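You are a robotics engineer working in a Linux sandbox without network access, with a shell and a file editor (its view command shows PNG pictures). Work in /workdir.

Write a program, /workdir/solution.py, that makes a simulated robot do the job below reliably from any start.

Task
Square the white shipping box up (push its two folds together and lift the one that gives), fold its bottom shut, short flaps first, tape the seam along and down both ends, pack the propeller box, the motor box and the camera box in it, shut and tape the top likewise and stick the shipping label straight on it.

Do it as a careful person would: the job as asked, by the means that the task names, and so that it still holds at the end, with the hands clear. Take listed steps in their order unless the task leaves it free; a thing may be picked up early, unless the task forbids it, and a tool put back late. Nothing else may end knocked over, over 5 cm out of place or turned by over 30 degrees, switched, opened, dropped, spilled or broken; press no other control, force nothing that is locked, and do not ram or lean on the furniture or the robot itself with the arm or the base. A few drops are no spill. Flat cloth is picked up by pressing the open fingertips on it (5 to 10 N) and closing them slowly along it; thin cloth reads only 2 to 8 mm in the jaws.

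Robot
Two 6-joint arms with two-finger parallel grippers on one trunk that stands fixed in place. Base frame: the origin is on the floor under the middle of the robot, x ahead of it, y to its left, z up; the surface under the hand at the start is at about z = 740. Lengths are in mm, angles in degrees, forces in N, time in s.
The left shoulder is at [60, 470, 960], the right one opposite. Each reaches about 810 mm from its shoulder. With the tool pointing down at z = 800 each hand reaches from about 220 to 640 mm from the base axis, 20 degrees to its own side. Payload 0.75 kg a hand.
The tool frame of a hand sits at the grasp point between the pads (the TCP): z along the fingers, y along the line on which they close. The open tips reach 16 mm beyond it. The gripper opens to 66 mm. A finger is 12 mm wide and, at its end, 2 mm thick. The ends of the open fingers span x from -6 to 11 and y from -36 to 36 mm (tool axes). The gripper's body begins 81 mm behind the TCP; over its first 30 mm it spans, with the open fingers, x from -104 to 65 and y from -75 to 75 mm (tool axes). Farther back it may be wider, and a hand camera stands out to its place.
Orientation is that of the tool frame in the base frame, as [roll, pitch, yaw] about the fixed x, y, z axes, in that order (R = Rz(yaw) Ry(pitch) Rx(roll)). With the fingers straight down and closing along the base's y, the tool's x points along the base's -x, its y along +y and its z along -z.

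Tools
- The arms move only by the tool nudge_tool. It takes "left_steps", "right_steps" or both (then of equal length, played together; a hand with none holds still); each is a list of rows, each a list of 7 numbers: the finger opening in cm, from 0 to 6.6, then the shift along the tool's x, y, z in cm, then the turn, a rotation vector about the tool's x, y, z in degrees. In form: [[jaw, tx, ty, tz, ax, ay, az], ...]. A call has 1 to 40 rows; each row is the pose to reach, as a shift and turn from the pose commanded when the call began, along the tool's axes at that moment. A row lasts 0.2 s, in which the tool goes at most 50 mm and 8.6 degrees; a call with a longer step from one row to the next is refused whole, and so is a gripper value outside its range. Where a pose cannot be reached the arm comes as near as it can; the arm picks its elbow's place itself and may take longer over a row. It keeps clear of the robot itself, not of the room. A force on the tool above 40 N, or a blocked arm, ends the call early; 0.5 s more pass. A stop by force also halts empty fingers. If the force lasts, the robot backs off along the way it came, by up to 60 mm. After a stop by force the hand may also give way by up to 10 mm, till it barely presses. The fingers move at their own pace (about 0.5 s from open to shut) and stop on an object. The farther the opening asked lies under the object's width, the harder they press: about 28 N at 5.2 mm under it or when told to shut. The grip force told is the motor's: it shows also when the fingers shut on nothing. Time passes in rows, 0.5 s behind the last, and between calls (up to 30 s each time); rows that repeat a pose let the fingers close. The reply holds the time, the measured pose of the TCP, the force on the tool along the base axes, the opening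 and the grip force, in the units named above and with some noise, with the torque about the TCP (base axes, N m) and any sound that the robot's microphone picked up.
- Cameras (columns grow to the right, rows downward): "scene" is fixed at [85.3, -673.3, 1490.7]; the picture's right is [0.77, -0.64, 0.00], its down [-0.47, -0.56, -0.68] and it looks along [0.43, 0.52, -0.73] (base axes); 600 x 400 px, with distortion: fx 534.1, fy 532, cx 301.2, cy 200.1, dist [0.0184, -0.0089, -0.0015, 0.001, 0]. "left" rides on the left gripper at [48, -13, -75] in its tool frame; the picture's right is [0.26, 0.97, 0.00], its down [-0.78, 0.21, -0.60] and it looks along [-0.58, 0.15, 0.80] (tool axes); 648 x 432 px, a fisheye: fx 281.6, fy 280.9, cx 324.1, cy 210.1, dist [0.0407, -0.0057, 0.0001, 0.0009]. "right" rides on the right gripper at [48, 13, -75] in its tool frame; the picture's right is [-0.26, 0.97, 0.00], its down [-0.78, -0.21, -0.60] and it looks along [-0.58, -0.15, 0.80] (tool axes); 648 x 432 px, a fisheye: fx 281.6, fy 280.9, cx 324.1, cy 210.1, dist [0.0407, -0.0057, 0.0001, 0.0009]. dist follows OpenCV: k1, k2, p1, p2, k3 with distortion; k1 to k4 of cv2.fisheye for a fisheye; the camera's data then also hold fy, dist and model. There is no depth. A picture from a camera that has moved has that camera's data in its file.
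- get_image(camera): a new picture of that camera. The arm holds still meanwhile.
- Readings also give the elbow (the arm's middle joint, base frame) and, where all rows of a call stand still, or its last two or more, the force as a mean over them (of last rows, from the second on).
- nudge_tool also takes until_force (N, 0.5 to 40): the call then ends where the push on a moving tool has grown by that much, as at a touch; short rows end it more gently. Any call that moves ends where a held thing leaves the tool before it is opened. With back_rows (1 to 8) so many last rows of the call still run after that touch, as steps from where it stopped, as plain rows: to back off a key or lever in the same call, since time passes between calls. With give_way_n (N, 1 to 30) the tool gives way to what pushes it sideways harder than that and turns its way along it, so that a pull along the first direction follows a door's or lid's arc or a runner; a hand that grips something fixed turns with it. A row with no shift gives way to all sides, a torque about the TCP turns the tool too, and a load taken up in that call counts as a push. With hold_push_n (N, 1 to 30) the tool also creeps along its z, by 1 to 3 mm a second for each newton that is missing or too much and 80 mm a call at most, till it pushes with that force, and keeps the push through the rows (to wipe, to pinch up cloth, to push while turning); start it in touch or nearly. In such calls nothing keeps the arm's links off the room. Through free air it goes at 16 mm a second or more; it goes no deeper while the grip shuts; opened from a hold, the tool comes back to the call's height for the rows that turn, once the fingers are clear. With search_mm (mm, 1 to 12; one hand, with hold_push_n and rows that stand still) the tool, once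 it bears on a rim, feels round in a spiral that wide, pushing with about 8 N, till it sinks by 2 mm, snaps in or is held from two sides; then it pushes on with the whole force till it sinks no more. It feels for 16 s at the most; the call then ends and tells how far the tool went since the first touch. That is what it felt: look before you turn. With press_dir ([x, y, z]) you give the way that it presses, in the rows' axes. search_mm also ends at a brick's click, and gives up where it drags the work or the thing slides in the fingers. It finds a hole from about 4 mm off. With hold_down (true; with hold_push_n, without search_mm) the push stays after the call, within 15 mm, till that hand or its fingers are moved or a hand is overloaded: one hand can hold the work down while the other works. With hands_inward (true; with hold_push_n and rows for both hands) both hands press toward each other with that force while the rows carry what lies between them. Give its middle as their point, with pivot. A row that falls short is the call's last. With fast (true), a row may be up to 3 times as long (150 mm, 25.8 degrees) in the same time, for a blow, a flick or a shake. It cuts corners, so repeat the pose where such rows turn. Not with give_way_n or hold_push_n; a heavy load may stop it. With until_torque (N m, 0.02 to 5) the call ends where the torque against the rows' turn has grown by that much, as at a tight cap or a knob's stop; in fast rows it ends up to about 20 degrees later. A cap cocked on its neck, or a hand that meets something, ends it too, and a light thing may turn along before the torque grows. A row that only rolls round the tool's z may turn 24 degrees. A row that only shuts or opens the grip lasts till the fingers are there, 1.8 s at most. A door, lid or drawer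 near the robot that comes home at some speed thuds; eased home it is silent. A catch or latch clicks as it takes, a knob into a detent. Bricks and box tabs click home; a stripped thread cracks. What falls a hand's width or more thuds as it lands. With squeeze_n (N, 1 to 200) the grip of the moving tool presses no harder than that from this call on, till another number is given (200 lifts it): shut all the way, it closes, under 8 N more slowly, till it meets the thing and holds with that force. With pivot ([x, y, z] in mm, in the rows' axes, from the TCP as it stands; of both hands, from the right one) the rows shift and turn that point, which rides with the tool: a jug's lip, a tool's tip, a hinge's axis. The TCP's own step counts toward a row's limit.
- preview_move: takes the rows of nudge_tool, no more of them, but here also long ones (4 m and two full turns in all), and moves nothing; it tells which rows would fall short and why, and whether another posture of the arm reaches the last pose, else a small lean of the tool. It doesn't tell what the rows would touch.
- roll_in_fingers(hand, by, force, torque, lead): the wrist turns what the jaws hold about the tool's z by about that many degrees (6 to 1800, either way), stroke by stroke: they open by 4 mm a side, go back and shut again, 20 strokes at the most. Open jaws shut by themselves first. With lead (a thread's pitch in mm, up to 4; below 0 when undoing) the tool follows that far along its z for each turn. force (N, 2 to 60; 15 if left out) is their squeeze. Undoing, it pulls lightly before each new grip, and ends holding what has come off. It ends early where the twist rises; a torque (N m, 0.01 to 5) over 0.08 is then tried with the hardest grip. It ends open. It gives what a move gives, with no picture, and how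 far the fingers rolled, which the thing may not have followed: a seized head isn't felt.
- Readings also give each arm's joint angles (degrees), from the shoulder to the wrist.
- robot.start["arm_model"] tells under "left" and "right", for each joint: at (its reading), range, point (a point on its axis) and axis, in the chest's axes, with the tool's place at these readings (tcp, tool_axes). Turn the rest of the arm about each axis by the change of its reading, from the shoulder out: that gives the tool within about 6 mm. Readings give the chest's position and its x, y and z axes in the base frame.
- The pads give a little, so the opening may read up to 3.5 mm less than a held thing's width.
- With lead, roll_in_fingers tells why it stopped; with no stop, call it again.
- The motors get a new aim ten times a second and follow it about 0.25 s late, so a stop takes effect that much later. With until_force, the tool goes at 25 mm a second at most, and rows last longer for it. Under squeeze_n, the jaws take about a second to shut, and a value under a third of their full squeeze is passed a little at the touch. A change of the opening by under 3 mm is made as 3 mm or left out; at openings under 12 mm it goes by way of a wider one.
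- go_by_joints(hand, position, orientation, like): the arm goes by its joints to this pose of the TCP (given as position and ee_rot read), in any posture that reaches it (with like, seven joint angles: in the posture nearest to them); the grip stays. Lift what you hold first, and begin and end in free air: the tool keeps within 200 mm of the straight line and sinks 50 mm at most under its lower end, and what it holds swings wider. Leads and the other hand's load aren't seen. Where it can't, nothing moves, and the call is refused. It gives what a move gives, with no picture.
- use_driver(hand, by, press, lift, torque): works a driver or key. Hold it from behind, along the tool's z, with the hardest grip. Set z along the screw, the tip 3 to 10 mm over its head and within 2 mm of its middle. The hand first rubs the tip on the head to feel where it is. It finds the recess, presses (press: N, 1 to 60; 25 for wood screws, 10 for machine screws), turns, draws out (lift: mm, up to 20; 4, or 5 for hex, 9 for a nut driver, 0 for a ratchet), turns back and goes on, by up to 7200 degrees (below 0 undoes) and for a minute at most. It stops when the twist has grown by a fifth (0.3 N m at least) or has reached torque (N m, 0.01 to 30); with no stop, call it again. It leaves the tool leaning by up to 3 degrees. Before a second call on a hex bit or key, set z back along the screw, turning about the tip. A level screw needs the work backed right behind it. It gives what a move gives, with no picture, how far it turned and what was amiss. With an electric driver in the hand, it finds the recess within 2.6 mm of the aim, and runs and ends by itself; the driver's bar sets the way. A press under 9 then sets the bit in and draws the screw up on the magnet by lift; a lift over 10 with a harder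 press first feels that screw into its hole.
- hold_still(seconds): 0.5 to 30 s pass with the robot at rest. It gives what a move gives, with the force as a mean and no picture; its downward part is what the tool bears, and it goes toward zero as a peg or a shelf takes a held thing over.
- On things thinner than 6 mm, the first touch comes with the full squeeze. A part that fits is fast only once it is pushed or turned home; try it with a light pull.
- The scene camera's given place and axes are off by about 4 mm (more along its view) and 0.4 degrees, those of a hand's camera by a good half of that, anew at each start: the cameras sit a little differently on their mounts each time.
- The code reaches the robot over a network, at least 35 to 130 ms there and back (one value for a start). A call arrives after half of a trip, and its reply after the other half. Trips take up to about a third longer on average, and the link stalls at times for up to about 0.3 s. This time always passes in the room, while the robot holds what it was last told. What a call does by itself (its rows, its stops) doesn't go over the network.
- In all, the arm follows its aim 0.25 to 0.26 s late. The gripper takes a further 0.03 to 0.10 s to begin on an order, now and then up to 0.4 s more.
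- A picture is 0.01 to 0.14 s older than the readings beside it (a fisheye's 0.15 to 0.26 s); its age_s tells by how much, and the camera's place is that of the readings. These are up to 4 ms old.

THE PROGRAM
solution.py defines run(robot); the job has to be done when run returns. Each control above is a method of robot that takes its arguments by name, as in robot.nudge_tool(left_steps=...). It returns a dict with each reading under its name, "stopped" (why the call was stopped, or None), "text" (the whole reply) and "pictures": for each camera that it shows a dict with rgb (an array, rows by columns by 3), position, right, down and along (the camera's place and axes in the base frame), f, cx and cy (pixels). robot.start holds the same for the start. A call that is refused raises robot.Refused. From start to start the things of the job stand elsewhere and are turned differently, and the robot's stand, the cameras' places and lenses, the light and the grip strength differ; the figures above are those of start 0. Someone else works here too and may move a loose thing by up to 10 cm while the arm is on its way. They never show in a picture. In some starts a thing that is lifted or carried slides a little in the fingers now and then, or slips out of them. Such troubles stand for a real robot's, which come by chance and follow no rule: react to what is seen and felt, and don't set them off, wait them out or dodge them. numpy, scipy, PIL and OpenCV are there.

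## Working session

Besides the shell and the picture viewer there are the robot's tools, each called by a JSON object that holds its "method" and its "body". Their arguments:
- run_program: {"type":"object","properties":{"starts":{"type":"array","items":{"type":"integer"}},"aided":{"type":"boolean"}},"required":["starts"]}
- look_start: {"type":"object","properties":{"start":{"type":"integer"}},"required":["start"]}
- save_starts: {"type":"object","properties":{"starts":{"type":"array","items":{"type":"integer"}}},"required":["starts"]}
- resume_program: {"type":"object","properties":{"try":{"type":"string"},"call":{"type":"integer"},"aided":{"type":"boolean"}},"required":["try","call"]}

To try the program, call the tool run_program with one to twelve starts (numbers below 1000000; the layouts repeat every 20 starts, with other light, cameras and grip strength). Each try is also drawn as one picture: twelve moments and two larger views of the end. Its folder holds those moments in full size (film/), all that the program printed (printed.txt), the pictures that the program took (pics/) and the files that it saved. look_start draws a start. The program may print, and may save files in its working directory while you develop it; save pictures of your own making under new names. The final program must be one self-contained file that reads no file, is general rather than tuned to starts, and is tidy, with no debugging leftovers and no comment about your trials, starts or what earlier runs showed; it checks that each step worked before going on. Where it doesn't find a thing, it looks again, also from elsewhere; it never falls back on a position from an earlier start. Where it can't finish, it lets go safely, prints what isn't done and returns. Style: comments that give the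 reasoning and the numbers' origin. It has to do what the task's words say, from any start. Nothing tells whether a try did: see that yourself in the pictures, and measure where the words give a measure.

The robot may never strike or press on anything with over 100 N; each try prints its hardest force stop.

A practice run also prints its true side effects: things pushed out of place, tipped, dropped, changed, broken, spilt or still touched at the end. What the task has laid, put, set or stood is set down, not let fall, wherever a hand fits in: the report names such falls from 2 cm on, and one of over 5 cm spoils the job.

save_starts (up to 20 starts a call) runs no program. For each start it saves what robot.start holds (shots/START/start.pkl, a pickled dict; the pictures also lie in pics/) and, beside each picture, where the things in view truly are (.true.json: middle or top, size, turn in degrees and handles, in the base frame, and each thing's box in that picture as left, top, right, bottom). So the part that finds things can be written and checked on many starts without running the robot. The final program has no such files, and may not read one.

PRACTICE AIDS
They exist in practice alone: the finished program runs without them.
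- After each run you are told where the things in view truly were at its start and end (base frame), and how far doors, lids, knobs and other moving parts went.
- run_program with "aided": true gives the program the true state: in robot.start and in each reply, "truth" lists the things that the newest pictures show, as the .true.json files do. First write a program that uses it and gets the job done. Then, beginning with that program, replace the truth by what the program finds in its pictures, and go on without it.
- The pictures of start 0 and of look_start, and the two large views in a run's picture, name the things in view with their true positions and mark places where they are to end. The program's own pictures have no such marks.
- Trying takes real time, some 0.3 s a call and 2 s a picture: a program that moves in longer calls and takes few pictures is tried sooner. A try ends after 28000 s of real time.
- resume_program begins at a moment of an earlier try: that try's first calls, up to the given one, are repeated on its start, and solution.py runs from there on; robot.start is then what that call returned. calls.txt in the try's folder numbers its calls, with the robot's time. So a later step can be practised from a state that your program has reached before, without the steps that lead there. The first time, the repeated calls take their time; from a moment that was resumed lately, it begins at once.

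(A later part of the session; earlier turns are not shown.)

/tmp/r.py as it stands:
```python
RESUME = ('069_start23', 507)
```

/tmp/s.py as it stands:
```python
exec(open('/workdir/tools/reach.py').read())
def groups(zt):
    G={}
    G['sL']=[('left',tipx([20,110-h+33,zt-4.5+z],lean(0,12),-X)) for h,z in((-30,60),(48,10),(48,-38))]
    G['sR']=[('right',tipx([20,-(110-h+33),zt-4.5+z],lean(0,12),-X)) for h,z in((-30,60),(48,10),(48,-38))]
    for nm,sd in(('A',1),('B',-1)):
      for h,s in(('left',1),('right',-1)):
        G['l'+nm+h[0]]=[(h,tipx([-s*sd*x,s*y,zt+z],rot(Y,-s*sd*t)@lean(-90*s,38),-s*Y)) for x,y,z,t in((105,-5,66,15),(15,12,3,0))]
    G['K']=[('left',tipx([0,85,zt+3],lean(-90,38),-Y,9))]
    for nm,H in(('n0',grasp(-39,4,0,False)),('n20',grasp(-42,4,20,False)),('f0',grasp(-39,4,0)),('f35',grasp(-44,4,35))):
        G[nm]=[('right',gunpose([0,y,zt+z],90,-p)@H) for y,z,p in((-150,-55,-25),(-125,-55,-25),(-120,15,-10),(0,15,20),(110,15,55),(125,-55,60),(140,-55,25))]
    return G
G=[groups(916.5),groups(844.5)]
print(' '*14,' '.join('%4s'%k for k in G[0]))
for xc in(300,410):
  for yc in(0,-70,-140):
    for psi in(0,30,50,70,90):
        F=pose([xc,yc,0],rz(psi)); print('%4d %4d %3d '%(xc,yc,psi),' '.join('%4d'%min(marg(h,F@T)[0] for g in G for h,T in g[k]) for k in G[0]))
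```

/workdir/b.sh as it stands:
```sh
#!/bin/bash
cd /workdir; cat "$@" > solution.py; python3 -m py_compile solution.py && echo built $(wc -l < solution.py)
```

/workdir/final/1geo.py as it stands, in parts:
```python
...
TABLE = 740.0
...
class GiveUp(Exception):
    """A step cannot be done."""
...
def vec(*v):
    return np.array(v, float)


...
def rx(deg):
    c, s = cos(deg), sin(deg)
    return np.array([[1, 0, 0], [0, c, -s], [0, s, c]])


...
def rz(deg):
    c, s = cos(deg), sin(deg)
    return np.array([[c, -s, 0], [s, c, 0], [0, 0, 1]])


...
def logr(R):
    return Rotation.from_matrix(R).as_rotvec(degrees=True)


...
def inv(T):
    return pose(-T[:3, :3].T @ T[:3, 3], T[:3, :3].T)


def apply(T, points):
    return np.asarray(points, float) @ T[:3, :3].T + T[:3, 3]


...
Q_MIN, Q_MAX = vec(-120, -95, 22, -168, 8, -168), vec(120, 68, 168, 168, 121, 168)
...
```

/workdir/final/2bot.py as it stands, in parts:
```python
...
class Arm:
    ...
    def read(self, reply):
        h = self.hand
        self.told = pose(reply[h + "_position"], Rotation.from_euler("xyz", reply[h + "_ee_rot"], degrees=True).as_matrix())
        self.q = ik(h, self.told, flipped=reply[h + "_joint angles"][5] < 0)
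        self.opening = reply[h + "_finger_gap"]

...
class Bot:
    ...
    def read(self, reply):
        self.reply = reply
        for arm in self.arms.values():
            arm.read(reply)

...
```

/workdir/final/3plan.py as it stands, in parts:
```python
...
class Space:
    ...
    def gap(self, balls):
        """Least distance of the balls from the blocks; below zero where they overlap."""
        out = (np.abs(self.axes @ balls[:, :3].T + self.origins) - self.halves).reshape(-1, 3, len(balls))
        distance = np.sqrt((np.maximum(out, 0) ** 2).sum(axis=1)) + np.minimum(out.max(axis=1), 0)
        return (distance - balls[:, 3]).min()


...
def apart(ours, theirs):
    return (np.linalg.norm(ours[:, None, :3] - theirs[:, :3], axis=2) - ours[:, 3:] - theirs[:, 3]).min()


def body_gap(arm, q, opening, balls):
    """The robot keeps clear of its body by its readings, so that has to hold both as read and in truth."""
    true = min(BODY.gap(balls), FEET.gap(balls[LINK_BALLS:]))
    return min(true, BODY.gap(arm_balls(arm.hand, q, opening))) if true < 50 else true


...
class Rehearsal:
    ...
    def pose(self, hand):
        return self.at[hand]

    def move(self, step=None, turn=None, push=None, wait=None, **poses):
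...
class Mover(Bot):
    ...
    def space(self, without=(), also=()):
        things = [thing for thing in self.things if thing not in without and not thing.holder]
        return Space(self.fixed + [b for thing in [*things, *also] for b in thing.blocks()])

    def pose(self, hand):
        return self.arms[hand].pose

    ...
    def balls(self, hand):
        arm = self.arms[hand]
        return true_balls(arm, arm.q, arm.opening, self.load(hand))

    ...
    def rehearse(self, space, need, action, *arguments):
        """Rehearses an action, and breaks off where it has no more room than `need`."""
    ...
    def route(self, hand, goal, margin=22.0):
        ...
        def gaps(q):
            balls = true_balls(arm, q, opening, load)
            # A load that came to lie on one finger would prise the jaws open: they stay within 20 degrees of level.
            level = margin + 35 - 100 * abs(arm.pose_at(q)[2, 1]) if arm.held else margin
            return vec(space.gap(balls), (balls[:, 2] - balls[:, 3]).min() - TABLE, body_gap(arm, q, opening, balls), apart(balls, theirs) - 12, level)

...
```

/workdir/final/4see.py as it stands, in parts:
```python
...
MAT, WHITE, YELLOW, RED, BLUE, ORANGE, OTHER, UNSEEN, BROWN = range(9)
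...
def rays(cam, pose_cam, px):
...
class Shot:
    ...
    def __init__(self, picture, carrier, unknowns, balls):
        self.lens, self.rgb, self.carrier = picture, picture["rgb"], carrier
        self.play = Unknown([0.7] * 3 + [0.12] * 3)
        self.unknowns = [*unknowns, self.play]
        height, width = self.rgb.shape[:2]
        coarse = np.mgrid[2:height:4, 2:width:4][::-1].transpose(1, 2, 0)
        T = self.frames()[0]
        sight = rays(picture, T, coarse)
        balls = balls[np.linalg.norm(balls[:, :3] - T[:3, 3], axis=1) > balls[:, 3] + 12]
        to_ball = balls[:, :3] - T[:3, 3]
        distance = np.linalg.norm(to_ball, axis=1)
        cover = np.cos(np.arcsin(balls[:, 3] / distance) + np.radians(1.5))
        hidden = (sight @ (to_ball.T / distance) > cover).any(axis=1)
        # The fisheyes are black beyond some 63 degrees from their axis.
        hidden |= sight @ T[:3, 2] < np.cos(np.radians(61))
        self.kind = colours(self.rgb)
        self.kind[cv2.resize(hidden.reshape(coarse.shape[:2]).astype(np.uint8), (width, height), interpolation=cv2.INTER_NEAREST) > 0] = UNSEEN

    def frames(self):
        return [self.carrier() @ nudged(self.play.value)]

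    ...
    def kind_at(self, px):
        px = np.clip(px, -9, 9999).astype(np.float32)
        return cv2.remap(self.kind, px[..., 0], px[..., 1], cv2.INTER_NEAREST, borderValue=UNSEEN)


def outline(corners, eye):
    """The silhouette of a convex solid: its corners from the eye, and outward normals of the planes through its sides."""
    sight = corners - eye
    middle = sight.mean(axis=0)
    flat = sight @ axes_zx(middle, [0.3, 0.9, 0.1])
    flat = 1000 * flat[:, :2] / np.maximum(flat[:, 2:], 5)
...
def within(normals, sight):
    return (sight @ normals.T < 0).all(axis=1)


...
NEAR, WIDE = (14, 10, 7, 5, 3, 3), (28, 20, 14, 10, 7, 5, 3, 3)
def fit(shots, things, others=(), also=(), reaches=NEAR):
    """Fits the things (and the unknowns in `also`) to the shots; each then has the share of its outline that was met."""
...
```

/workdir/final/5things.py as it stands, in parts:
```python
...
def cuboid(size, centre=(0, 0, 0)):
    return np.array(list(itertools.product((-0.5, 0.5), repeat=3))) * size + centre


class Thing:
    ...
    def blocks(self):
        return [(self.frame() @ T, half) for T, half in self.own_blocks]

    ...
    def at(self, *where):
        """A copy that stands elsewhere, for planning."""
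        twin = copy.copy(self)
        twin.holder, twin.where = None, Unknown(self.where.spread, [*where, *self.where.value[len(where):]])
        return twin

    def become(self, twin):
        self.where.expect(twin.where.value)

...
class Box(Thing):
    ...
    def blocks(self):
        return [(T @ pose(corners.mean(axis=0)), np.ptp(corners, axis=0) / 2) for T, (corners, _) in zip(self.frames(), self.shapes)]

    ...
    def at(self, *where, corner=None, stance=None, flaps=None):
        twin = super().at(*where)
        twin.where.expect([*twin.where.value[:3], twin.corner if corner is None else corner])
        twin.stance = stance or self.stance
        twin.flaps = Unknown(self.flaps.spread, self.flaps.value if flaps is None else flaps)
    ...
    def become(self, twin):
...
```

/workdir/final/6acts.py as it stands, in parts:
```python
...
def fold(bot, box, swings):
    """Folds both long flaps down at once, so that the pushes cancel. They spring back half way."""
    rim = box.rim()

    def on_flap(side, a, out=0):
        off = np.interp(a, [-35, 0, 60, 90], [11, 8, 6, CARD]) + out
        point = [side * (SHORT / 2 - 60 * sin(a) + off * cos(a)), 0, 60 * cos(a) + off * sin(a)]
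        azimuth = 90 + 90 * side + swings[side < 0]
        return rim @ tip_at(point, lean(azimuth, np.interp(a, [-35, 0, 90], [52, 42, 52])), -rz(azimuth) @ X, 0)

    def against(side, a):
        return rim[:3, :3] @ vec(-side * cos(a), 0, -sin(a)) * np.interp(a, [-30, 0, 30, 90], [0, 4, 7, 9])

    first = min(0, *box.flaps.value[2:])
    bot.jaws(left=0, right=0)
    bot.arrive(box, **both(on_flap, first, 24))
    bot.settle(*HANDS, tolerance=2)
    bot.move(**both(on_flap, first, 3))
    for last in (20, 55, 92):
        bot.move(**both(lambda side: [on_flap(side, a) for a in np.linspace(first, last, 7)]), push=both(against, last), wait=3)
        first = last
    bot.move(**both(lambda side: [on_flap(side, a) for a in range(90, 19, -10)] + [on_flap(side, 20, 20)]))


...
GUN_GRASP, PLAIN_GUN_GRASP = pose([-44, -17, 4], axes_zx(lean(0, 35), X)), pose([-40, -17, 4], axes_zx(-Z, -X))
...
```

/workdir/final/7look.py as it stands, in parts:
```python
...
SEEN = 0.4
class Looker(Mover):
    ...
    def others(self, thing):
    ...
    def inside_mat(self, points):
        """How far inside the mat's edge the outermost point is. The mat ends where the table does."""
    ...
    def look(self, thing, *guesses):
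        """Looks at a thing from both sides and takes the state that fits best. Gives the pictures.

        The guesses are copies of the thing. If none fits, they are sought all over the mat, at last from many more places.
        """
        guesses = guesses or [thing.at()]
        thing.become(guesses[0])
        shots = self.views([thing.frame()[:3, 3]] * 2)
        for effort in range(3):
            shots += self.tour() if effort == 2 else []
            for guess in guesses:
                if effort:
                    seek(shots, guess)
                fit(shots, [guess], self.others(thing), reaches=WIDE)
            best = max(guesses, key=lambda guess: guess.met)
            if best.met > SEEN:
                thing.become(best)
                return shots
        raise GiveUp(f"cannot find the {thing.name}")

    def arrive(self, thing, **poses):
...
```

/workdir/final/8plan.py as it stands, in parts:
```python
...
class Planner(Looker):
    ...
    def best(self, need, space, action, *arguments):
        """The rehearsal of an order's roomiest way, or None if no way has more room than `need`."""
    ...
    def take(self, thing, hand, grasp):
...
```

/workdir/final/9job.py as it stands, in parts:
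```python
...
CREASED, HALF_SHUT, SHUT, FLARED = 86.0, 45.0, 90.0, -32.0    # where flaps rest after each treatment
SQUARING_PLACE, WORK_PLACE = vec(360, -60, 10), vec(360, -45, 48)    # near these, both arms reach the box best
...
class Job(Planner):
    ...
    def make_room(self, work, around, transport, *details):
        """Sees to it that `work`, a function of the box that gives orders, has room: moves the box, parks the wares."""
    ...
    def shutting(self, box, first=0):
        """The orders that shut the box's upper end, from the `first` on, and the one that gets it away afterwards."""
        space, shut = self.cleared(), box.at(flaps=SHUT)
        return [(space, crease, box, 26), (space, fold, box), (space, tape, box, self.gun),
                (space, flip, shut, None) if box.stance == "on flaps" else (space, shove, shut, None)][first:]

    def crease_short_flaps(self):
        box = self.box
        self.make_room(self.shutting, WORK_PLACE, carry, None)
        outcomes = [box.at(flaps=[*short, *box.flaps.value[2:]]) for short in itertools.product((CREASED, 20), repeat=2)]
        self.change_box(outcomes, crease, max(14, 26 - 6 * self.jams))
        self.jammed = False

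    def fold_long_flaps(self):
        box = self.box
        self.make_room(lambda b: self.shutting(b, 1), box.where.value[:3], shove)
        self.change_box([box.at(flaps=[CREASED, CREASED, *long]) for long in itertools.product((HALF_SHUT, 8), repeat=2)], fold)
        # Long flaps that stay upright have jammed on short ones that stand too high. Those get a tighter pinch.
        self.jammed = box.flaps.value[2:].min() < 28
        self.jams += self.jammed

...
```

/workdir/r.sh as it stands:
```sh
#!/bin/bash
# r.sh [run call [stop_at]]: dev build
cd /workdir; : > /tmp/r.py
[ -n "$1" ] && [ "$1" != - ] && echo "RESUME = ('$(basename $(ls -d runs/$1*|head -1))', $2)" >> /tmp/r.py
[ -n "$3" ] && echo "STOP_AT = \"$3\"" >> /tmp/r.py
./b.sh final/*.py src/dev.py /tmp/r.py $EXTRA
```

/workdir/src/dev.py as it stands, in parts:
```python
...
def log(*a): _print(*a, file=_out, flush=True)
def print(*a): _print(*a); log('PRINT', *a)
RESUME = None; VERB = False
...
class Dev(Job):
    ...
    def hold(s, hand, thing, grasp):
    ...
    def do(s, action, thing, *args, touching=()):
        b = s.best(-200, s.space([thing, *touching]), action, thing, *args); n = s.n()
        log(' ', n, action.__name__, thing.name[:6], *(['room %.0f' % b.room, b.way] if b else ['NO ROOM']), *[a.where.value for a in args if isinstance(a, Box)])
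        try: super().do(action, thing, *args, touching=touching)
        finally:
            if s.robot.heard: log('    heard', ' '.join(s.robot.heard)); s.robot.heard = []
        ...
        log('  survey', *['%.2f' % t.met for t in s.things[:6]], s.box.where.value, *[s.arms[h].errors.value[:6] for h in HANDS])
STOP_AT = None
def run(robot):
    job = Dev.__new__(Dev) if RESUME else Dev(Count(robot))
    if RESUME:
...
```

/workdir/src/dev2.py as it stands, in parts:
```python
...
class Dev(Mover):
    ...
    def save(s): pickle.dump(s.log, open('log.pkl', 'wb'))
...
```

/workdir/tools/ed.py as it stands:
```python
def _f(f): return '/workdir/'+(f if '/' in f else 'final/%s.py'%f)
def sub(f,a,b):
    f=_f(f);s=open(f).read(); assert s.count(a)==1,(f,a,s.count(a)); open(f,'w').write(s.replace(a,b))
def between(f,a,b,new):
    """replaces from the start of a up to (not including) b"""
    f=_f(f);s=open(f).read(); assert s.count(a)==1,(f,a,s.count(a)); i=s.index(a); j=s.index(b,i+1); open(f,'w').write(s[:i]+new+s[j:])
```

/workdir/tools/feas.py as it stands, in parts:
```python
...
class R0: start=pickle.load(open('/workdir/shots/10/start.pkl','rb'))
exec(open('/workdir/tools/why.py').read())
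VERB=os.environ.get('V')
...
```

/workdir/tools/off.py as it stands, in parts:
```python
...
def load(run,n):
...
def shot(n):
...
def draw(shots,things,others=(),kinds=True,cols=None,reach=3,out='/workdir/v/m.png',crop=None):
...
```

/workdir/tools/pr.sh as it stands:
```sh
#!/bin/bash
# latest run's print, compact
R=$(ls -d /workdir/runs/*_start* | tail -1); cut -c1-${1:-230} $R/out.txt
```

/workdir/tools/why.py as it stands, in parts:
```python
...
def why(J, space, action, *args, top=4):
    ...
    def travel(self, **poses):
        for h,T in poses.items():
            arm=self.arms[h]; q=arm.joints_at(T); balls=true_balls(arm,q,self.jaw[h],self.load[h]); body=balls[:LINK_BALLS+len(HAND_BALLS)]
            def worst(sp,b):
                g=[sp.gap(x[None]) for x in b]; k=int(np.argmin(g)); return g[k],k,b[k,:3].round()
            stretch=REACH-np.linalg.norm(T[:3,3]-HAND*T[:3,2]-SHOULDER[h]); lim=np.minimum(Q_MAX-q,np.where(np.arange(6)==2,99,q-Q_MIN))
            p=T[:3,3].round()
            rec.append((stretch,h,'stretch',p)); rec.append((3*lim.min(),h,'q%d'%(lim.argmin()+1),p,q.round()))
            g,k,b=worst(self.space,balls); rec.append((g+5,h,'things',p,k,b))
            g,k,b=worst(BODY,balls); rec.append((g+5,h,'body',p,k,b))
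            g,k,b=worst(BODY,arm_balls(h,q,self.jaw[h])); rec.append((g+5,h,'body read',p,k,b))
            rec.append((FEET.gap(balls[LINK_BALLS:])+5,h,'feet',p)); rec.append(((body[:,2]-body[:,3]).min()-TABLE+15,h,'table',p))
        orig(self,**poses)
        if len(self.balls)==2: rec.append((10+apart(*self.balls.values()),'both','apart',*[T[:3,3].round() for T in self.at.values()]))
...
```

```bash
cd /workdir && tools/pr.sh 200 | sed -E 's/ +/ /g'
```

```text
STEP 507 fold the top's long flaps t=0 cpu=0
 507 fold shippi room 38 ((35, 35),)
 call 519 STOP stopped in row 8 (right hand): the force on the tool passed its limit at 40 N (the readings are from []
 530 look on bottom [ 372.9 -102.1 57.5 89.8] fl [86. 86. 9. 45.] met 0.73 | off [-1.5 1.3 0.2] yaw 147.0 tilt 90 BB=90 BT=47 BW=90 FB=90 FT=47 LB=90 LT=87 LW=90 RT=87 RW=90
STEP 530 fold the top's short flaps t=992 cpu=2
 530 crease shippi room 15 ((2, 12),)
 call 537 STOP stopped in row 10 (left hand): the force on the tool passed its limit at 40 N (the readings are from []
 call 541 STOP stopped in row 3 (right hand): the force on the tool passed its limit at 49 N (the readings are from []
 call 544 STOP stopped in row 5 (right hand): the force on the tool passed its limit at 48 N (the readings are from []
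 call 547 STOP stopped in row 10 (right hand): the force on the tool passed its limit at 43 N (the readings are fro []
PRINT While trying to fold the top's short flaps: stopped in row 10 (right hand): the force on the tool passed its limit at 43 N (the readings are from after the stop); the commanded pose is now the m
 554 look on bottom [ 422.9 -111.7 60.6 89.9] fl [86. 86. 12. 43.] met 0.74 | off [-1.8 1.5 0.2] yaw 150.0 tilt 90 BB=90 BT=47 BW=90 FT=44 LB=90 LT=87 LW=90 RB=90 RT=87 RW=90
STEP 554 fold the top's short flaps t=1028 cpu=3
 554 carry shippi room 20 ((-20, 0),) [ 339.3 -105.1 64.6 89.9]
 575 look on bottom [ 406. -124. 53.5 89.7] fl [86. 86. 14. 44.] met 0.76 | off [-0.9 1.5 0.2] yaw 143.0 tilt 90 BB=90 BT=47 BW=90 FB=90 FT=46 LB=90 LT=87 LW=90 RB=90 RT=87 RW=90
 575 carry shippi room 17 ((-20, 0),) [ 364.6 -107.7 55.2 89.7]
 596 look on bottom [ 405.1 -124.1 53.4 89.9] fl [86. 86. 14. 44.] met 0.72 | off [-1.9 1.4 0.2] yaw 143.0 tilt 90 BB=90 BT=47 BW=90 FB=90 FT=45 LB=90 LT=87 LW=90 RB=90 RT=87 RW=90
 596 carry shippi room 18 ((-20, 0),) [ 369.6 -107.1 56.8 89.9]
 615 look on bottom [ 405.2 -124. 53.3 89.8] fl [86. 86. 14. 44.] met 0.74 | off [-1.9 1.6 0.2] yaw 143.0 tilt 90 BB=90 BT=47 BW=90 FB=90 FT=45 LB=90 LT=87 LW=90 RB=90 RT=87 RW=90
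 615 crease shippi room -15 ((2, 12),)
PRINT While trying to fold the top's short flaps: no room to crease the shipping box.
 620 look on bottom [ 404.8 -123.9 53.5 89.8] fl [87. 87. 14. 44.] met 0.76 | off [-2.1 1.6 0.2] yaw 143.0 tilt 90 BT=47 BW=90 FT=45 LB=90 LT=87 LW=90 RT=87 RW=90
STEP 620 fold the top's short flaps t=1216 cpu=134
 620 carry shippi room 18 ((-20, 0),) [ 366.7 -102.9 55.2 89.8]
 640 look on bottom [ 405.1 -124.1 53.3 89.8] fl [87. 87. 14. 44.] met 0.72 | off [-1.9 1.6 0.2] yaw 143.0 tilt 90 BB=90 BT=47 BW=90 FB=90 FT=45 LB=90 LT=87 LW=90 RB=90 RT=87 RW=90
 640 carry shippi room 17 ((-20, 0),) [ 371.9 -104.6 55.3 89.8]
 660 look on bottom [ 405. -124.2 53.3 90. ] fl [87. 87. 14. 44.] met 0.75 | off [-1.8 1.2 0.2] yaw 143.0 tilt 90 BB=90 BT=47 BW=90 FB=90 FT=45 LB=90 LT=87 LW=90 RB=90 RT=87 RW=90
 660 carry shippi room 18 ((-20, 0),) [342. -81.4 71.3 90. ]
 679 look on bottom [ 414.9 -104.4 62.1 89.7] fl [87. 87. 16. 45.] met 0.77 | off [-1.3 2. 0.2] yaw 152.0 tilt 90 BB=90 BT=47 BW=90 FB=90 FT=45 LB=90 LT=87 LW=90 RB=90 RT=87 RW=90
 679 crease shippi room -8 ((2, 12),)
PRINT While trying to fold the top's short flaps: no room to crease the shipping box.
 684 look on bottom [ 414.2 -104.4 62.3 89.1] fl [87. 87. 16. 45.] met 0.71 | off [-2.5 2.2 0.2] yaw 152.0 tilt 90 BT=47 BW=90 FT=45 LT=87 LW=90 RT=87 RW=90
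STEP 684 fold the top's short flaps t=1404 cpu=276
 684 carry shippi room 16 ((-20, 0),) [ 336.2 -104.9 64.9 89.1]
 704 look on bottom [ 399.3 -119.7 53. 89.7] fl [87. 87. 17. 45.] met 0.75 | off [-1.2 2.2 0.2] yaw 143.0 tilt 90 BB=90 BT=46 BW=90 FB=90 FT=46 LB=90 LT=87 LW=90 RB=90 RT=87 RW=90
 704 carry shippi room 24 ((-20, 0),) [ 366.5 -105. 56.4 89.7]
 723 look on bottom [ 399.2 -120.2 52.9 89.9] fl [87. 87. 17. 44.] met 0.74 | off [-1.2 1.7 0.2] yaw 143.0 tilt 90 BB=90 BT=46 BW=90 FB=90 FT=46 LB=90 LT=87 LW=90 RB=90 RT=87 RW=90
 723 carry shippi room 20 ((-20, 0),) [ 339.3 -110.9 64.7 89.9]
 743 look on bottom [ 397.1 -122.3 52.2 90.1] fl [87. 87. 17. 43.] met 0.73 | off [-0.9 0.9 -0.8] yaw 142.0 tilt 90 BB=90 BT=46 BW=90 FB=90 FT=44 LB=90 LT=87 LW=90 RB=90 RT=87 RW=90
 743 crease shippi room -9 ((2, 12),)
PRINT While trying to fold the top's short flaps: no room to crease the shipping box.
 748 look on bottom [ 396.4 -121.9 52.2 89.9] fl [88. 87. 19. 42.] met 0.75 | off [-1.8 1.5 -0.8] yaw 142.0 tilt 90 BT=46 BW=90 FT=44 LB=90 LT=87 LW=90 RT=87 RW=90
STEP 748 fold the top's short flaps t=1590 cpu=410
 748 carry shippi room 23 ((-20, 0),) [ 366.2 -106.5 56.4 89.9]
 767 look on bottom [ 396.4 -122.1 52.1 90. ] fl [88. 87. 20. 43.] met 0.75 | off [-1.7 1.4 -0.8] yaw 142.0 tilt 90 BB=90 BT=46 BW=90 FB=90 FT=44 LB=90 LT=87 LW=90 RB=90 RT=87 RW=90
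 767 carry shippi room 15 ((-20, 0),) [ 334.9 -111.7 64.6 90. ]
 786 look on bottom [ 394.7 -123.8 51.5 90.2] fl [88. 87. 20. 41.] met 0.74 | off [-0.8 1. -0.8] yaw 141.0 tilt 90 BB=90 BT=46 BW=90 FB=90 FT=43 LB=90 LT=87 LW=90 RB=90 RT=87 RW=90
 786 carry shippi room 18 ((-20, 0),) [ 337.4 -102.1 65.1 90.2]
 805 look on bottom [ 398.2 -122.8 52.9 89.8] fl [88. 88. 20. 42.] met 0.73 | off [-1.4 2.2 -0.8] yaw 143.0 tilt 90 BB=90 BT=46 BW=90 FB=90 FT=43 LB=90 LT=87 LW=90 RB=90 RT=87 RW=90
 805 crease shippi room -10 ((2, 12),)
PRINT While trying to fold the top's short flaps: no room to crease the shipping box.
 810 look on bottom [ 397.9 -122.9 53.1 89.7] fl [86. 86. 21. 42.] met 0.76 | off [-1.5 2. -0.8] yaw 143.0 tilt 90 BT=46 BW=90 FT=43 LB=90 LT=87 LW=90 RT=87 RW=90
PRINT Giving up: could not fold the top's short flaps. Not done: fold the top's short flaps; fold the top's long flaps; tape the top; stick the label on; put the tape gun back.
END 812 t=1782 cpu=537
```

```bash
cd /workdir && cat > /tmp/a.py <<'E'
exec(open('/workdir/tools/off.py').read())
J=load('082',507); S=[shot(n) for n in (528,529,530)]; box=J.box
G=[box.at(flaps=[CREASED, CREASED, *long]) for long in itertools.product((HALF_SHUT, 8), repeat=2)]+[box.at()]
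for g in G:
    fit(S,[g],J.others(box),reaches=WIDE); print(g.where.value,g.flaps.value,'%.3f'%g.met)
draw(S,[G[0]],J.others(box),out='/workdir/v/m0.png',kinds=True);draw(S,[G[2]],J.others(box),out='/workdir/v/m1.png',kinds=False)
a=np.hstack([np.array(Image.open('/workdir/v/m%d.png'%k)) for k in (0,1)]);Image.fromarray(a).resize((1458,972)).save('/workdir/v/m.png')
E
python3 /tmp/a.py
```

```text
[ 373.  -102.1   57.5   89.7] [86.2 86.1 46.8 45.2] 0.729
[ 372.8 -101.9   57.4   89.9] [86.1 86.1 46.1  8.1] 0.589
[ 372.9 -102.1   57.5   89.8] [86.2 86.1  8.8 45.5] 0.734
[ 372.8 -101.9   57.4   89.9] [86.2 86.1  9.8  8.1] 0.573
[ 372.8 -101.9   57.5   89.9] [ 86.5  86.5 -28.1 -29.4] 0.492
```

View /workdir/v/m.png

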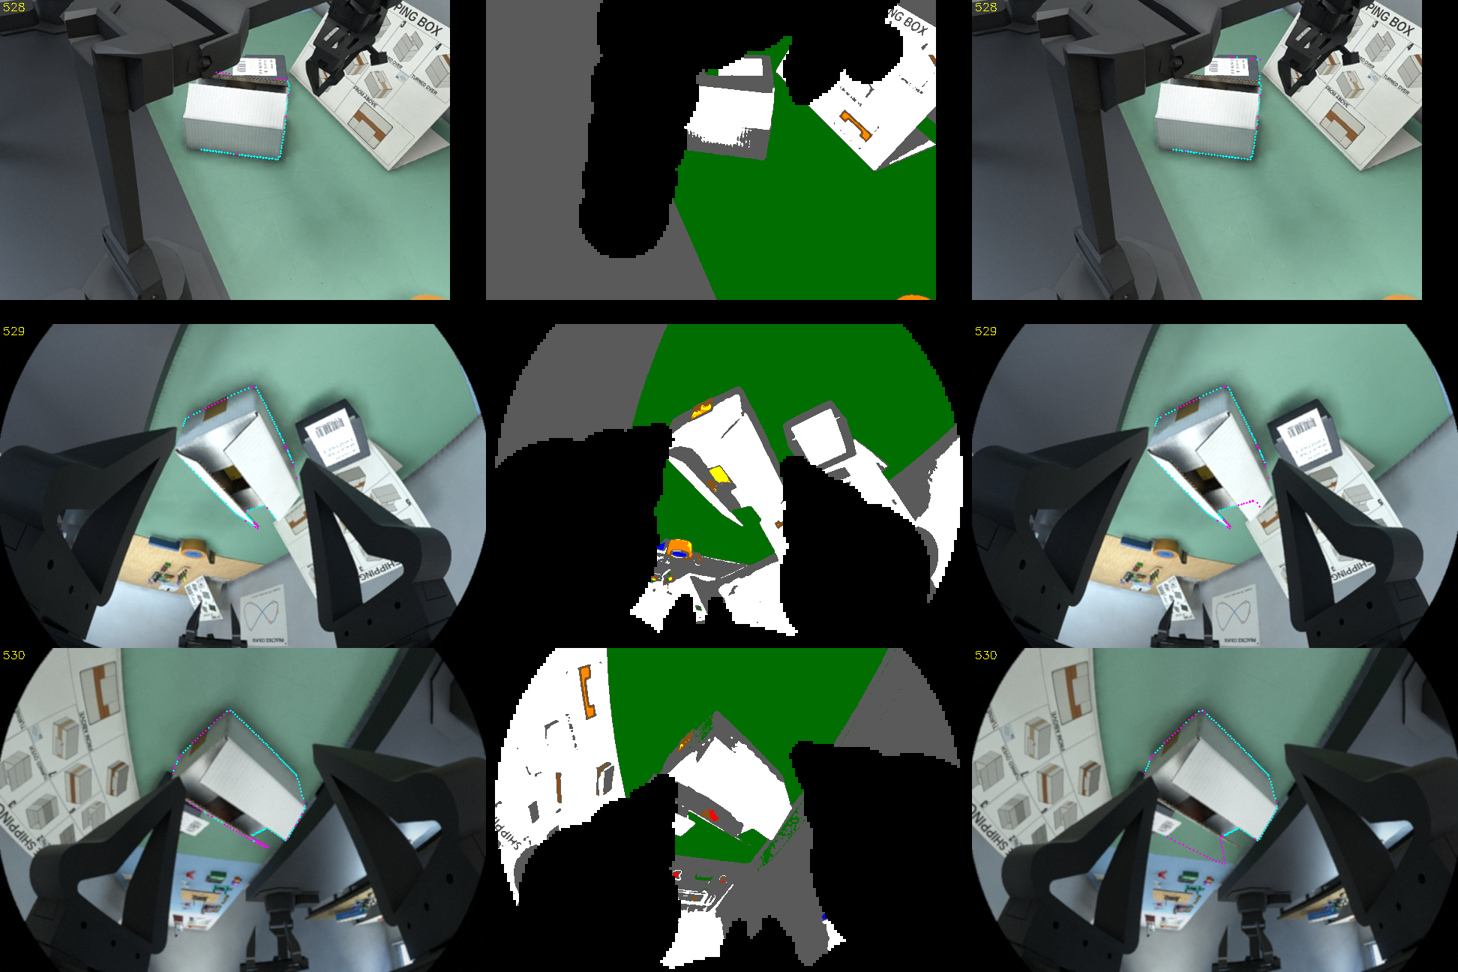

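```bash
cd /workdir && cat > /tmp/e.py <<'E'
exec(open('/workdir/tools/ed.py').read())
sub('4see','''        sight = rays(picture, T, coarse)
''','''        sight = self.sight = rays(picture, T, coarse)
''')
sub('4see','''        px = np.clip(px, -9, 9999).astype(np.float32)
        return cv2.remap(self.kind, px[..., 0], px[..., 1], cv2.INTER_NEAREST, borderValue=UNSEEN)
''','''        px = np.clip(px, -9, 9999).astype(np.float32)
        return cv2.remap(self.kind, px[..., 0], px[..., 1], cv2.INTER_NEAREST, borderValue=UNSEEN)

    def covered_by(self, things):
        """Which of the sight lines, one to every fourth pixel each way, meet the things."""
        eye = self.frames()[0][:3, 3]
        cones = [outline(apply(T, cuboid(2 * half)), eye)[1] for thing in things for T, half in thing.blocks()]
        return np.any([within(normals, self.sight) for normals in cones], axis=0)
''')
sub('7look','''            best = max(guesses, key=lambda guess: guess.met)
            if best.met > SEEN:
                thing.become(best)
                return shots
        raise GiveUp(f"cannot find the {thing.name}")
''','''            met = [guess for guess in guesses if guess.met > SEEN]
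            if met:
                thing.become(max(met, key=lambda guess: self.evidence(shots, guess, self.others(thing)) + 10 * (guess is guesses[0])))
                return shots
        raise GiveUp(f"cannot find the {thing.name}")

    def evidence(self, shots, guess, others):
        """Sight lines through the guess count against it where they show the mat, and for it where only it could hide the mat."""
        count = 200 * guess.met
        for shot in shots:
            eye, kind, through = shot.frames()[0][:3, 3], shot.kind[2::4, 2::4].ravel(), shot.covered_by([guess])
            hiding = shot.sight[through & ~shot.covered_by(others) & (kind != MAT) & (kind != UNSEEN) & (shot.sight[:, 2] < 0)]
            count += sum(self.inside_mat([eye + line * (TABLE - eye[2]) / line[2]]) > 0 for line in hiding) - np.sum(through & (kind == MAT))
        return count
''')
sub('6acts','for last in (20, 55, 92):','for last in (20, 55, 86):')
sub('6acts','for a in range(90, 19, -10)]','for a in range(80, 19, -10)]')
sub('9job','''        # Long flaps that stay upright have jammed on short ones that stand too high. Those get a tighter pinch.
        self.jammed = box.flaps.value[2:].min() < 28''','''        # Long flaps that both stay upright have jammed on short ones that stand too high. Those get a tighter pinch.
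        self.jammed = box.flaps.value[2:].max() < 28''')
sub('9job','''        self.make_room(self.shutting, WORK_PLACE, carry, None)
''','''        self.make_room(self.shutting, WORK_PLACE, *((carry, None) if box.flaps.value[:2].max() < 12 else (shove,)))
''')
E
python3 /tmp/e.py; cat > /tmp/a.py <<'E'
exec(open('/workdir/tools/off.py').read())
import time
J=load('082',507); S=[shot(n) for n in (528,529,530)]; box=J.box
G=[box.at(flaps=[CREASED, CREASED, *long]) for long in itertools.product((HALF_SHUT, 8), repeat=2)]+[box.at(),box.at(flaps=[20,86,45,45]),box.at(flaps=[86,20,45,45]),box.at(flaps=90)]
for g in G:
    fit(S,[g],J.others(box),reaches=WIDE); t=time.time(); print(g.where.value,g.flaps.value,'%.3f'%g.met,'%.0f'%J.evidence(S,g,J.others(box)),'%.2fs'%(time.time()-t))
E
python3 /tmp/a.py; ls runs/069*/state*
```

```text
[ 373.  -102.1   57.5   89.7] [86.2 86.1 46.8 45.2] 0.729 2801 0.03s
[ 372.8 -101.9   57.4   89.9] [86.1 86.1 46.1  8.1] 0.589 2538 0.03s
[ 372.9 -102.1   57.5   89.8] [86.2 86.1  8.8 45.5] 0.734 2628 0.03s
[ 372.8 -101.9   57.4   89.9] [86.2 86.1  9.8  8.1] 0.573 2366 0.03s
[ 372.8 -101.9   57.5   89.9] [ 86.5  86.5 -28.1 -29.4] 0.492 2178 0.03s
[ 372.9 -102.2   57.5   89.8] [20.4 86.1 46.2 45.1] 0.639 2674 0.03s
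[ 373.  -102.    57.5   89.8] [86.2 19.7 49.  45.8] 0.687 2736 0.03s
[ 372.8 -102.1   57.4   89.8] [90.1 90.1 90.4 90.7] 0.573 2706 0.03s
runs/069_start23/state146.pkl
runs/069_start23/state181.pkl
runs/069_start23/state199.pkl
runs/069_start23/state238.pkl
runs/069_start23/state253.pkl
runs/069_start23/state325.pkl
runs/069_start23/state348.pkl
runs/069_start23/state382.pkl
runs/069_start23/state411.pkl
runs/069_start23/state438.pkl
runs/069_start23/state472.pkl
runs/069_start23/state507.pkl
runs/069_start23/state51.pkl
runs/069_start23/state518.pkl
runs/069_start23/state531.pkl
runs/069_start23/state544.pkl
runs/069_start23/state556.pkl
runs/069_start23/state73.pkl
runs/069_start25/state114.pkl
runs/069_start25/state153.pkl
runs/069_start25/state171.pkl
runs/069_start25/state191.pkl
runs/069_start25/state51.pkl
runs/069_start25/state80.pkl
runs/069_start30/state160.pkl
runs/069_start30/state175.pkl
runs/069_start30/state193.pkl
runs/069_start30/state251.pkl
runs/069_start30/state266.pkl
runs/069_start30/state337.pkl
runs/069_start30/state410.pkl
runs/069_start30/state482.pkl
runs/069_start30/state51.pkl
runs/069_start30/state557.pkl
runs/069_start30/state79.pkl
```

```bash
cd /workdir && python3 - <<'E'
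exec(open('/workdir/tools/ed.py').read())
sub('src/dev.py',"def print(*a): _print(*a); log('PRINT', *a)","""MAX_H = 3; _h = []
def print(*a):
    _print(str(a[0])[:110]); log('PRINT', *a); _h.append(1)
    if len(_h) >= MAX_H and 'While' in a[0]: raise SystemExit""")
E
./r.sh 069_start23 507
```

```text
built 2319
```

{"method": "resume_program", "body": {"try": "069_start23", "call": 507, "aided": true}}

```text
start 23: the program ran to its end; ended at 1242 s after 134 calls; force stops 1, the hardest at 40 N; side effects: parcel back top is still touched; parcel front top is still touched; parcel gun is still touched; picture: runs/083_start23/film.png
truly, at the start (base frame, mm): white shipping box middle [305.0, -140.0, 742.0], turned -87.0 degrees; propeller box middle [365.0, 80.0, 755.0], turned -74.0 degrees; white shipping box inside top [261.0, -143.0, 818.0], turned -87.0 degrees; motor box middle [236.0, 113.0, 760.0], turned 98.0 degrees; camera box middle [264.0, 274.0, 757.0], turned 118.0 degrees; shipping label middle [487.0, 36.0, 815.0], turned -115.0 degrees; white shipping box front top flap middle [394.0, -135.0, 742.0], turned to 0.0 degrees (shut 90.0, open 0.0); white shipping box left top flap middle [388.0, -100.0, 748.0], turned to 0.0 degrees (shut 90.0, open 0.0); white shipping box back top flap middle [403.0, -285.0, 751.0], turned to 0.0 degrees (shut 90.0, open 0.0); white shipping box left wall middle [303.0, -105.0, 748.0], turned to 2.0 degrees (shut 90.0, open 0.0); white shipping box back wall middle [314.0, -290.0, 751.0], turned to 178.0 degrees (shut 90.0, open 0.0); white shipping box right top flap middle [401.0, -320.0, 744.0], turned to -0.0 degrees (shut 90.0, open 0.0); white shipping box right wall middle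 [316.0, -325.0, 744.0], turned to 2.0 degrees (shut 90.0, open 0.0); white shipping box front bottom flap middle [216.0, -146.0, 742.0], turned to 0.0 degrees (shut 90.0, open 0.0); white shipping box left bottom flap middle [218.0, -111.0, 748.0], turned to 0.0 degrees (shut 90.0, open 0.0); white shipping box back bottom flap middle [225.0, -295.0, 751.0], turned to 0.0 degrees (shut 90.0, open 0.0)
truly, at the end (base frame, mm): white shipping box middle [328.0, -168.0, 792.0], turned 147.0 degrees; propeller box middle [410.0, -126.0, 762.0], turned -126.0 degrees; white shipping box inside top [370.0, -104.0, 748.0], turned 147.0 degrees; shipping label middle [487.0, 36.0, 815.0], turned -115.0 degrees; white shipping box right top flap middle [308.0, -64.0, 839.0], turned to 90.0 degrees (shut 90.0, open 0.0); blue tape gun middle [428.0, -671.0, 849.0], turned 6.0 degrees; white shipping box right wall middle [277.0, -43.0, 792.0], turned to 89.9 degrees (shut 90.0, open 0.0); white shipping box front top flap middle [349.0, -137.0, 843.0], turned to 90.3 degrees (shut 90.0, open 0.0); white shipping box back top flap middle [391.0, -72.0, 843.0], turned to 90.3 degrees (shut 90.0, open 0.0); white shipping box back wall middle [412.0, -40.0, 792.0], turned to 90.1 degrees (shut 90.0, open 0.0); white shipping box front bottom flap middle [349.0, -137.0, 742.0], turned to 90.0 degrees (shut 90.0, open 0.0); white shipping box left top flap middle [431.0, -145.0, 839.0], turned to 90.0 degrees (shut 90.0, open 0.0); white shipping box left bottom flap middle [432.0, -145.0, 745.0], turned to 89.7 degrees (shut 90.0, open 0.0); white shipping box left wall middle [463.0, -166.0, 792.0], turned to 89.9 degrees (shut 90.0, open 0.0); label feeder middle [511.0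, 25.0, 777.0], turned -115.0 degrees; leaflet middle [723.0, -142.0, 873.0], turned -87.0 degrees
truly, parts that move: white shipping box front top flap turns from 90 (shut) to 0 (open) degrees: 0 at the start, -32.6 to 90.3 on the way, 90.3 at the end; white shipping box left top flap turns from 90 (shut) to 0 (open) degrees: 0 at the start, 0 to 90 on the way, 90 at the end; white shipping box back top flap turns from 90 (shut) to 0 (open) degrees: 0 at the start, -30.4 to 90.3 on the way, 90.3 at the end; white shipping box left wall turns from 90 (shut) to 0 (open) degrees: 2 at the start, 2 to 89.9 on the way, 89.9 at the end; white shipping box back wall turns from 90 (shut) to 0 (open) degrees: 178 at the start, 90.1 to 178 on the way, 90.1 at the end; white shipping box right top flap turns from 90 (shut) to 0 (open) degrees: -0 at the start, -0 to 90 on the way, 90 at the end; white shipping box right wall turns from 90 (shut) to 0 (open) degrees: 2 at the start, 2 to 89.9 on the way, 89.9 at the end; white shipping box front bottom flap turns from 90 (shut) to 0 (open) degrees: 0 at the start, 0 to 90 on the way, 90 at the end
While trying to tape the top: no free way for the right arm.
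While trying to tape the top: no free way for the right arm.
While trying to tape the top: no free way for the right arm.
```

```bash
cd /workdir && tools/pr.sh 170 | sed -E 's/ +/ /g'
```

```text
STEP 507 fold the top's long flaps t=0 cpu=0
 507 fold shippi room 39 ((35, 35),)
 call 521 STOP stopped in row 8 (right hand): the force on the tool passed its limit at 40 N (the readings are from []
 532 look on bottom [ 368.9 -103.4 58.5 89.6] fl [86. 86. 48. 45.] met 0.76 | off [-1.5 1.4 0.2] yaw 148.0 tilt 90 BB=90 BT=46 BW=90 FB=90 FT=46 LT=87 LW=90 RT=87
STEP 532 tape the top t=994 cpu=2
 532 pick tape g room 21 ()
 543 tape shippi room -2 (55, 0)
PRINT While trying to tape the top: no free way for the right arm.
 558 put tape g room 27 ()
 574 look on bottom [ 367.6 -102.8 58. 89.8] fl [86. 86. 53. 50.] met 0.76 | off [-2.3 2.2 0.2] yaw 148.0 tilt 90 BT=52 BW=90 FB=90 FT=52 LB=90 LT=87 LW=90 RT=87
STEP 574 tape the top t=1087 cpu=30
 574 pick tape g room 24 ()
 586 tape shippi room -2 (55, 0)
PRINT While trying to tape the top: no free way for the right arm.
 600 put tape g room 29 ()
 616 look on bottom [ 366.8 -102. 57.2 89.6] fl [86. 86. 53. 51.] met 0.74 | off [-2.2 1.7 0.2] yaw 147.0 tilt 90 BT=53 BW=90 FB=90 FT=53 LB=90 LT=87 LW=90 RT=87
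STEP 616 tape the top t=1179 cpu=59
 616 pick tape g room 27 ()
 630 tape shippi room -1 (55, 0)
PRINT While trying to tape the top: no free way for the right arm.
END 641 t=1242 cpu=86
```

```bash
cd /workdir && sed -n '508,525p' runs/083_start23/calls.txt | tr '\n' ';'; python3 - <<'E'
exec(open('/workdir/tools/ed.py').read())
s=open('/workdir/tools/why.py').read()
s=s.replace("lim=np.minimum(Q_MAX-q,np.where(np.arange(6)==2,99,q-Q_MIN))","lim=np.minimum(Q_MAX-q,np.where(np.arange(6)==2,99,np.where(np.arange(6)==4,np.interp(q[4], [0, 8, 108], [-7, 0, 300])/3,q-Q_MIN)))")
s=s.replace("top=4):","top=4, print=print):")
open('/workdir/tools/why.py','w').write(s)
sub('src/dev.py',"        try: super().do(action","        if b and b.room < 4: why(s, s.space([thing, *touching]), action, thing, *args, *b.way, top=2, print=lambda *a: log('     ', *a))\n        try: super().do(action")
sub('src/dev.py',"STOP_AT = None\n","STOP_AT = None\nexec(open('/workdir/tools/why.py').read())\n")
E
cat > /tmp/y.py <<'E'
def _work(s):
    gun=s.gun; s.take(gun,'right',GUN_GRASP); arm=s.arms['right']
    G=pose([470,-560,900],rz(10))
    s.travel(right=G@GUN_GRASP)
    for sign in (1,-1):
        for a in (0,20,35,50,65,80,0):
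            T=G@pose(R=rx(sign*a))@GUN_GRASP
            if s.rehearse(s.space(),0,lambda b:b.travel(right=T)).room<=0: log('no room',sign*a); continue
            s.move(right=T,wait=5)
            r=s.hold('right',gun,GUN_GRASP); D=inv(GUN_GRASP)@r
            log(sign*a,'gap %.1f'%arm.opening,D[:3,3],logr(D[:3,:3]),'%.2f'%gun.met)
    raise SystemExit
Dev.work=_work
E
EXTRA=/tmp/y.py ./r.sh 069_start23 507
```

```text
508 961.9 s nudge_tool;509 965.4 s nudge_tool;510 968.1 s nudge_tool;511 968.2 s get_image;512 968.3 s get_image;513 968.6 s get_image;514 969.6 s nudge_tool;515 970.4 s nudge_tool;516 971.2 s nudge_tool;517 972.1 s nudge_tool;518 972.9 s nudge_tool;519 974.0 s nudge_tool;520 976.6 s nudge_tool;521 978.9 s nudge_tool;522 979.7 s go_by_joints;523 980.6 s go_by_joints;524 982.6 s nudge_tool;525 985.2 s nudge_tool;built 2334
```

{"method": "resume_program", "body": {"try": "069_start23", "call": 507, "aided": true}}

```text
start 23: the program ran to its end; ended at 1016 s after 40 calls; force stops 0; side effects: parcel gun is still touched; picture: runs/084_start23/film.png
truly, at the start (base frame, mm): white shipping box middle [305.0, -140.0, 742.0], turned -87.0 degrees; propeller box middle [365.0, 80.0, 755.0], turned -74.0 degrees; white shipping box inside top [261.0, -143.0, 818.0], turned -87.0 degrees; motor box middle [236.0, 113.0, 760.0], turned 98.0 degrees; camera box middle [264.0, 274.0, 757.0], turned 118.0 degrees; shipping label middle [487.0, 36.0, 815.0], turned -115.0 degrees; white shipping box front top flap middle [394.0, -135.0, 742.0], turned to 0.0 degrees (shut 90.0, open 0.0); white shipping box left top flap middle [388.0, -100.0, 748.0], turned to 0.0 degrees (shut 90.0, open 0.0); white shipping box back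 top flap middle [403.0, -285.0, 751.0], turned to 0.0 degrees (shut 90.0, open 0.0); white shipping box left wall middle [303.0, -105.0, 748.0], turned to 2.0 degrees (shut 90.0, open 0.0); white shipping box back wall middle [314.0, -290.0, 751.0], turned to 178.0 degrees (shut 90.0, open 0.0); white shipping box right top flap middle [401.0, -320.0, 744.0], turned to -0.0 degrees (shut 90.0, open 0.0); white shipping box right wall middle [316.0, -325.0, 744.0], turned to 2.0 degrees (shut 90.0, open 0.0); white shipping box front bottom flap middle [216.0, -146.0, 742.0], turned to 0.0 degrees (shut 90.0, open 0.0); white shipping box left bottom flap middle [218.0, -111.0, 748.0], turned to 0.0 degrees (shut 90.0, open 0.0); white shipping box back bottom flap middle [225.0, -295.0, 751.0], turned to 0.0 degrees (shut 90.0, open 0.0)
truly, at the end (base frame, mm): white shipping box middle [329.0, -175.0, 792.0], turned 147.0 degrees; propeller box middle [410.0, -131.0, 762.0], turned -124.0 degrees; motor box middle [374.0, -64.0, 766.0], turned -121.0 degrees; shipping label middle [487.0, 36.0, 815.0], turned -115.0 degrees; blue tape gun middle [455.0, -564.0, 900.0], turned 14.0 degrees; green clip-in battery middle [330.0, 497.0, 754.0], turned -90.0 degrees; nose camera middle [232.0, 530.0, 750.0], turned -90.0 degrees; purple flight controller middle [230.0, 600.0, 745.0], turned -90.0 degrees; top plate middle [333.0, 590.0, 747.0], turned -90.0 degrees; white shipping box front top flap middle [318.0, -192.0, 875.0], turned to -32.6 degrees (shut 90.0, open 0.0); red trainer propeller middle [481.0, 550.0, 750.0], turned 0.0 degrees; white shipping box left wall middle [463.0, -170.0, 792.0], turned to 88.5 degrees (shut 90.0, open 0.0); white shipping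 box left top flap middle [431.0, -150.0, 845.0], turned to 81.6 degrees (shut 90.0, open 0.0)
truly, parts that move: white shipping box front top flap turns from 90 (shut) to 0 (open) degrees: 0 at the start, -32.6 to 0 on the way, -32.6 at the end; white shipping box left top flap turns from 90 (shut) to 0 (open) degrees: 0 at the start, 0 to 81.6 on the way, 81.6 at the end; white shipping box back top flap turns from 90 (shut) to 0 (open) degrees: 0 at the start, -30.4 to 0 on the way, -30.4 at the end; white shipping box left wall turns from 90 (shut) to 0 (open) degrees: 2 at the start, 2 to 88.5 on the way, 88.5 at the end; white shipping box back wall turns from 90 (shut) to 0 (open) degrees: 178 at the start, 91.5 to 178 on the way, 91.5 at the end; white shipping box right top flap turns from 90 (shut) to 0 (open) degrees: -0 at the start, -0 to 82.3 on the way, 82.3 at the end; white shipping box right wall turns from 90 (shut) to 0 (open) degrees: 2 at the start, 2 to 88.5 on the way, 88.5 at the end; white shipping box front bottom flap turns from 90 (shut) to 0 (open) degrees: 0 at the start, 0 to 0 on the way, 0 at the end
```

```bash
cd /workdir && tools/pr.sh 170 | sed -E 's/ +/ /g'
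```

```text
 507 pick tape g room 21 ()
0 gap 21.6 [ 2.9 0.1 -0.5] [ 0.7 -2.5 0.3] 0.53
 523 hold tape gun [ 464.6 -560.5 900.5] 10.2 met 0.62 | off [-2.4 0.5 1.5] yaw 9.0 tilt 20 moved [2.7 0.2 4.4] [0.3 0.8 0.3]
20 gap 21.6 [2.7 0.2 4.4] [0.3 0.8 0.3] 0.62
 525 hold tape gun [ 464.8 -560.7 900. ] 10.3 met 0.66 | off [-2.2 -0.7 2. ] yaw 10.0 tilt 35 moved [2.7 0.3 4.6] [0.5 0.7 0.3]
35 gap 21.6 [2.7 0.3 4.6] [0.5 0.7 0.3] 0.66
 527 hold tape gun [ 465. -561.9 899.8] 10.2 met 0.55 | off [-2. -0.9 1.8] yaw 10.0 tilt 50 moved [2.7 0.4 4.9] [0.6 0.8 0.2]
50 gap 21.6 [2.7 0.4 4.9] [0.6 0.8 0.2] 0.55
 529 hold tape gun [ 465.1 -561. 900. ] 10.5 met 0.51 | off [-1.9 -1. 1. ] yaw 10.0 tilt 65 moved [2.7 0.4 4.4] [0.4 0.8 0.2]
65 gap 21.6 [2.7 0.4 4.4] [0.4 0.8 0.2] 0.51
80 gap 21.6 [2.9 0.5 1.1] [ 2.1 -2.3 0.3] 0.54
0 gap 21.6 [2.9 0.3 1.5] [ 2.2 -2.1 0.2] 0.59
0 gap 21.6 [ 2.9 -0.1 2.7] [ 3. -2.5 0.3] 0.62
-20 gap 21.6 [ 2.9 -0.2 3.3] [ 3. -1.5 0.5] 0.61
 call 538 STOP ['right hand out of reach, approached as far as the arm can: row 2 (row 2: joint 6 at its end (1 is at the shoulder); shor']
-35 gap 21.6 [ 2.9 -0.3 2.9] [ 3. -2.1 0.5] 0.67
 call 540 STOP ['right hand out of reach, approached as far as the arm can: row 1 (row 1: joint 6 at its end (1 is at the shoulder); shor']
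-50 gap 21.6 [ 2.8 -0.4 3.6] [ 2.7 -0.7 0.7] 0.64
 call 542 STOP ['right hand out of reach, approached as far as the arm can: row 1 (row 1: joint 6 at its end (1 is at the shoulder); shor']
 543 hold tape gun [ 464. -561.7 903.1] 11.0 met 0.68 | off [-2. 0.3 3.1] yaw 10.0 tilt 26 moved [ 2.7 -0.5 4.3] [ 2.6 -0.1 0.8]
-65 gap 21.6 [ 2.7 -0.5 4.3] [ 2.6 -0.1 0.8] 0.68
 call 544 STOP ['right hand out of reach, approached as far as the arm can: row 1 (row 1: joint 6 at its end (1 is at the shoulder); shor']
 545 hold tape gun [ 463.7 -562.2 904.1] 11.2 met 0.60 | off [-2.3 -0.2 3.1] yaw 10.0 tilt 26 moved [ 2.7 -0.6 4.5] [ 2.7 -0.3 0.8]
-80 gap 21.6 [ 2.7 -0.6 4.5] [ 2.7 -0.3 0.8] 0.60
 547 hold tape gun [ 452.6 -567.3 902. ] 14.0 met 0.59 | off [-2.4 -3.3 2. ] yaw 14.0 tilt 53 moved [ 3. -0.5 6.5] [1.4 1.6 0.7]
0 gap 21.6 [ 3. -0.5 6.5] [1.4 1.6 0.7] 0.59
END 547 t=1016 cpu=1
```

```bash
cd /workdir && grep -h -A2 " crease " runs/06[4-9]*/out.txt runs/07*/out.txt | grep look | sed -E 's/ +/ /g' | sed -E 's/.*look (on [a-z]+).*\| .*tilt [0-9]+/\1/' ; python3 - <<'E'
exec(open('/workdir/tools/ed.py').read())
between('3plan','            # A load that came to lie','\n        ends = ','''            return vec(space.gap(balls), (balls[:, 2] - balls[:, 3]).min() - TABLE, body_gap(arm, q, opening, balls), apart(balls, theirs) - 12)
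''')
sub('9job','max(14, 26 - 6 * self.jams)','max(12, 22 - 5 * self.jams)')
sub('9job','(space, crease, box, 26)','(space, crease, box, 22)')
E
./r.sh 069_start23 507
```

```text
on flaps BB=-1 BW=92 FB=-1 FT=1 LB=83 LT=0 LW=88 RB=84 RT=-0 RW=88 ['0.78', '0.73', '0.74', '0.66', '0.56']
on bottom BB=90 BT=-30 BW=92 FB=90 FT=-33 LB=90 LT=82 LW=88 RB=90 RT=82 RW=88 ['0.84', '0.81', '0.77', '0.70', '0.68']
on flaps BB=1 BW=92 FB=1 FT=1 LB=87 LT=0 LW=88 RB=88 RT=-0 RW=88 ['0.67', '0.61', '0.65', '0.59', '0.55']
built 2319
```

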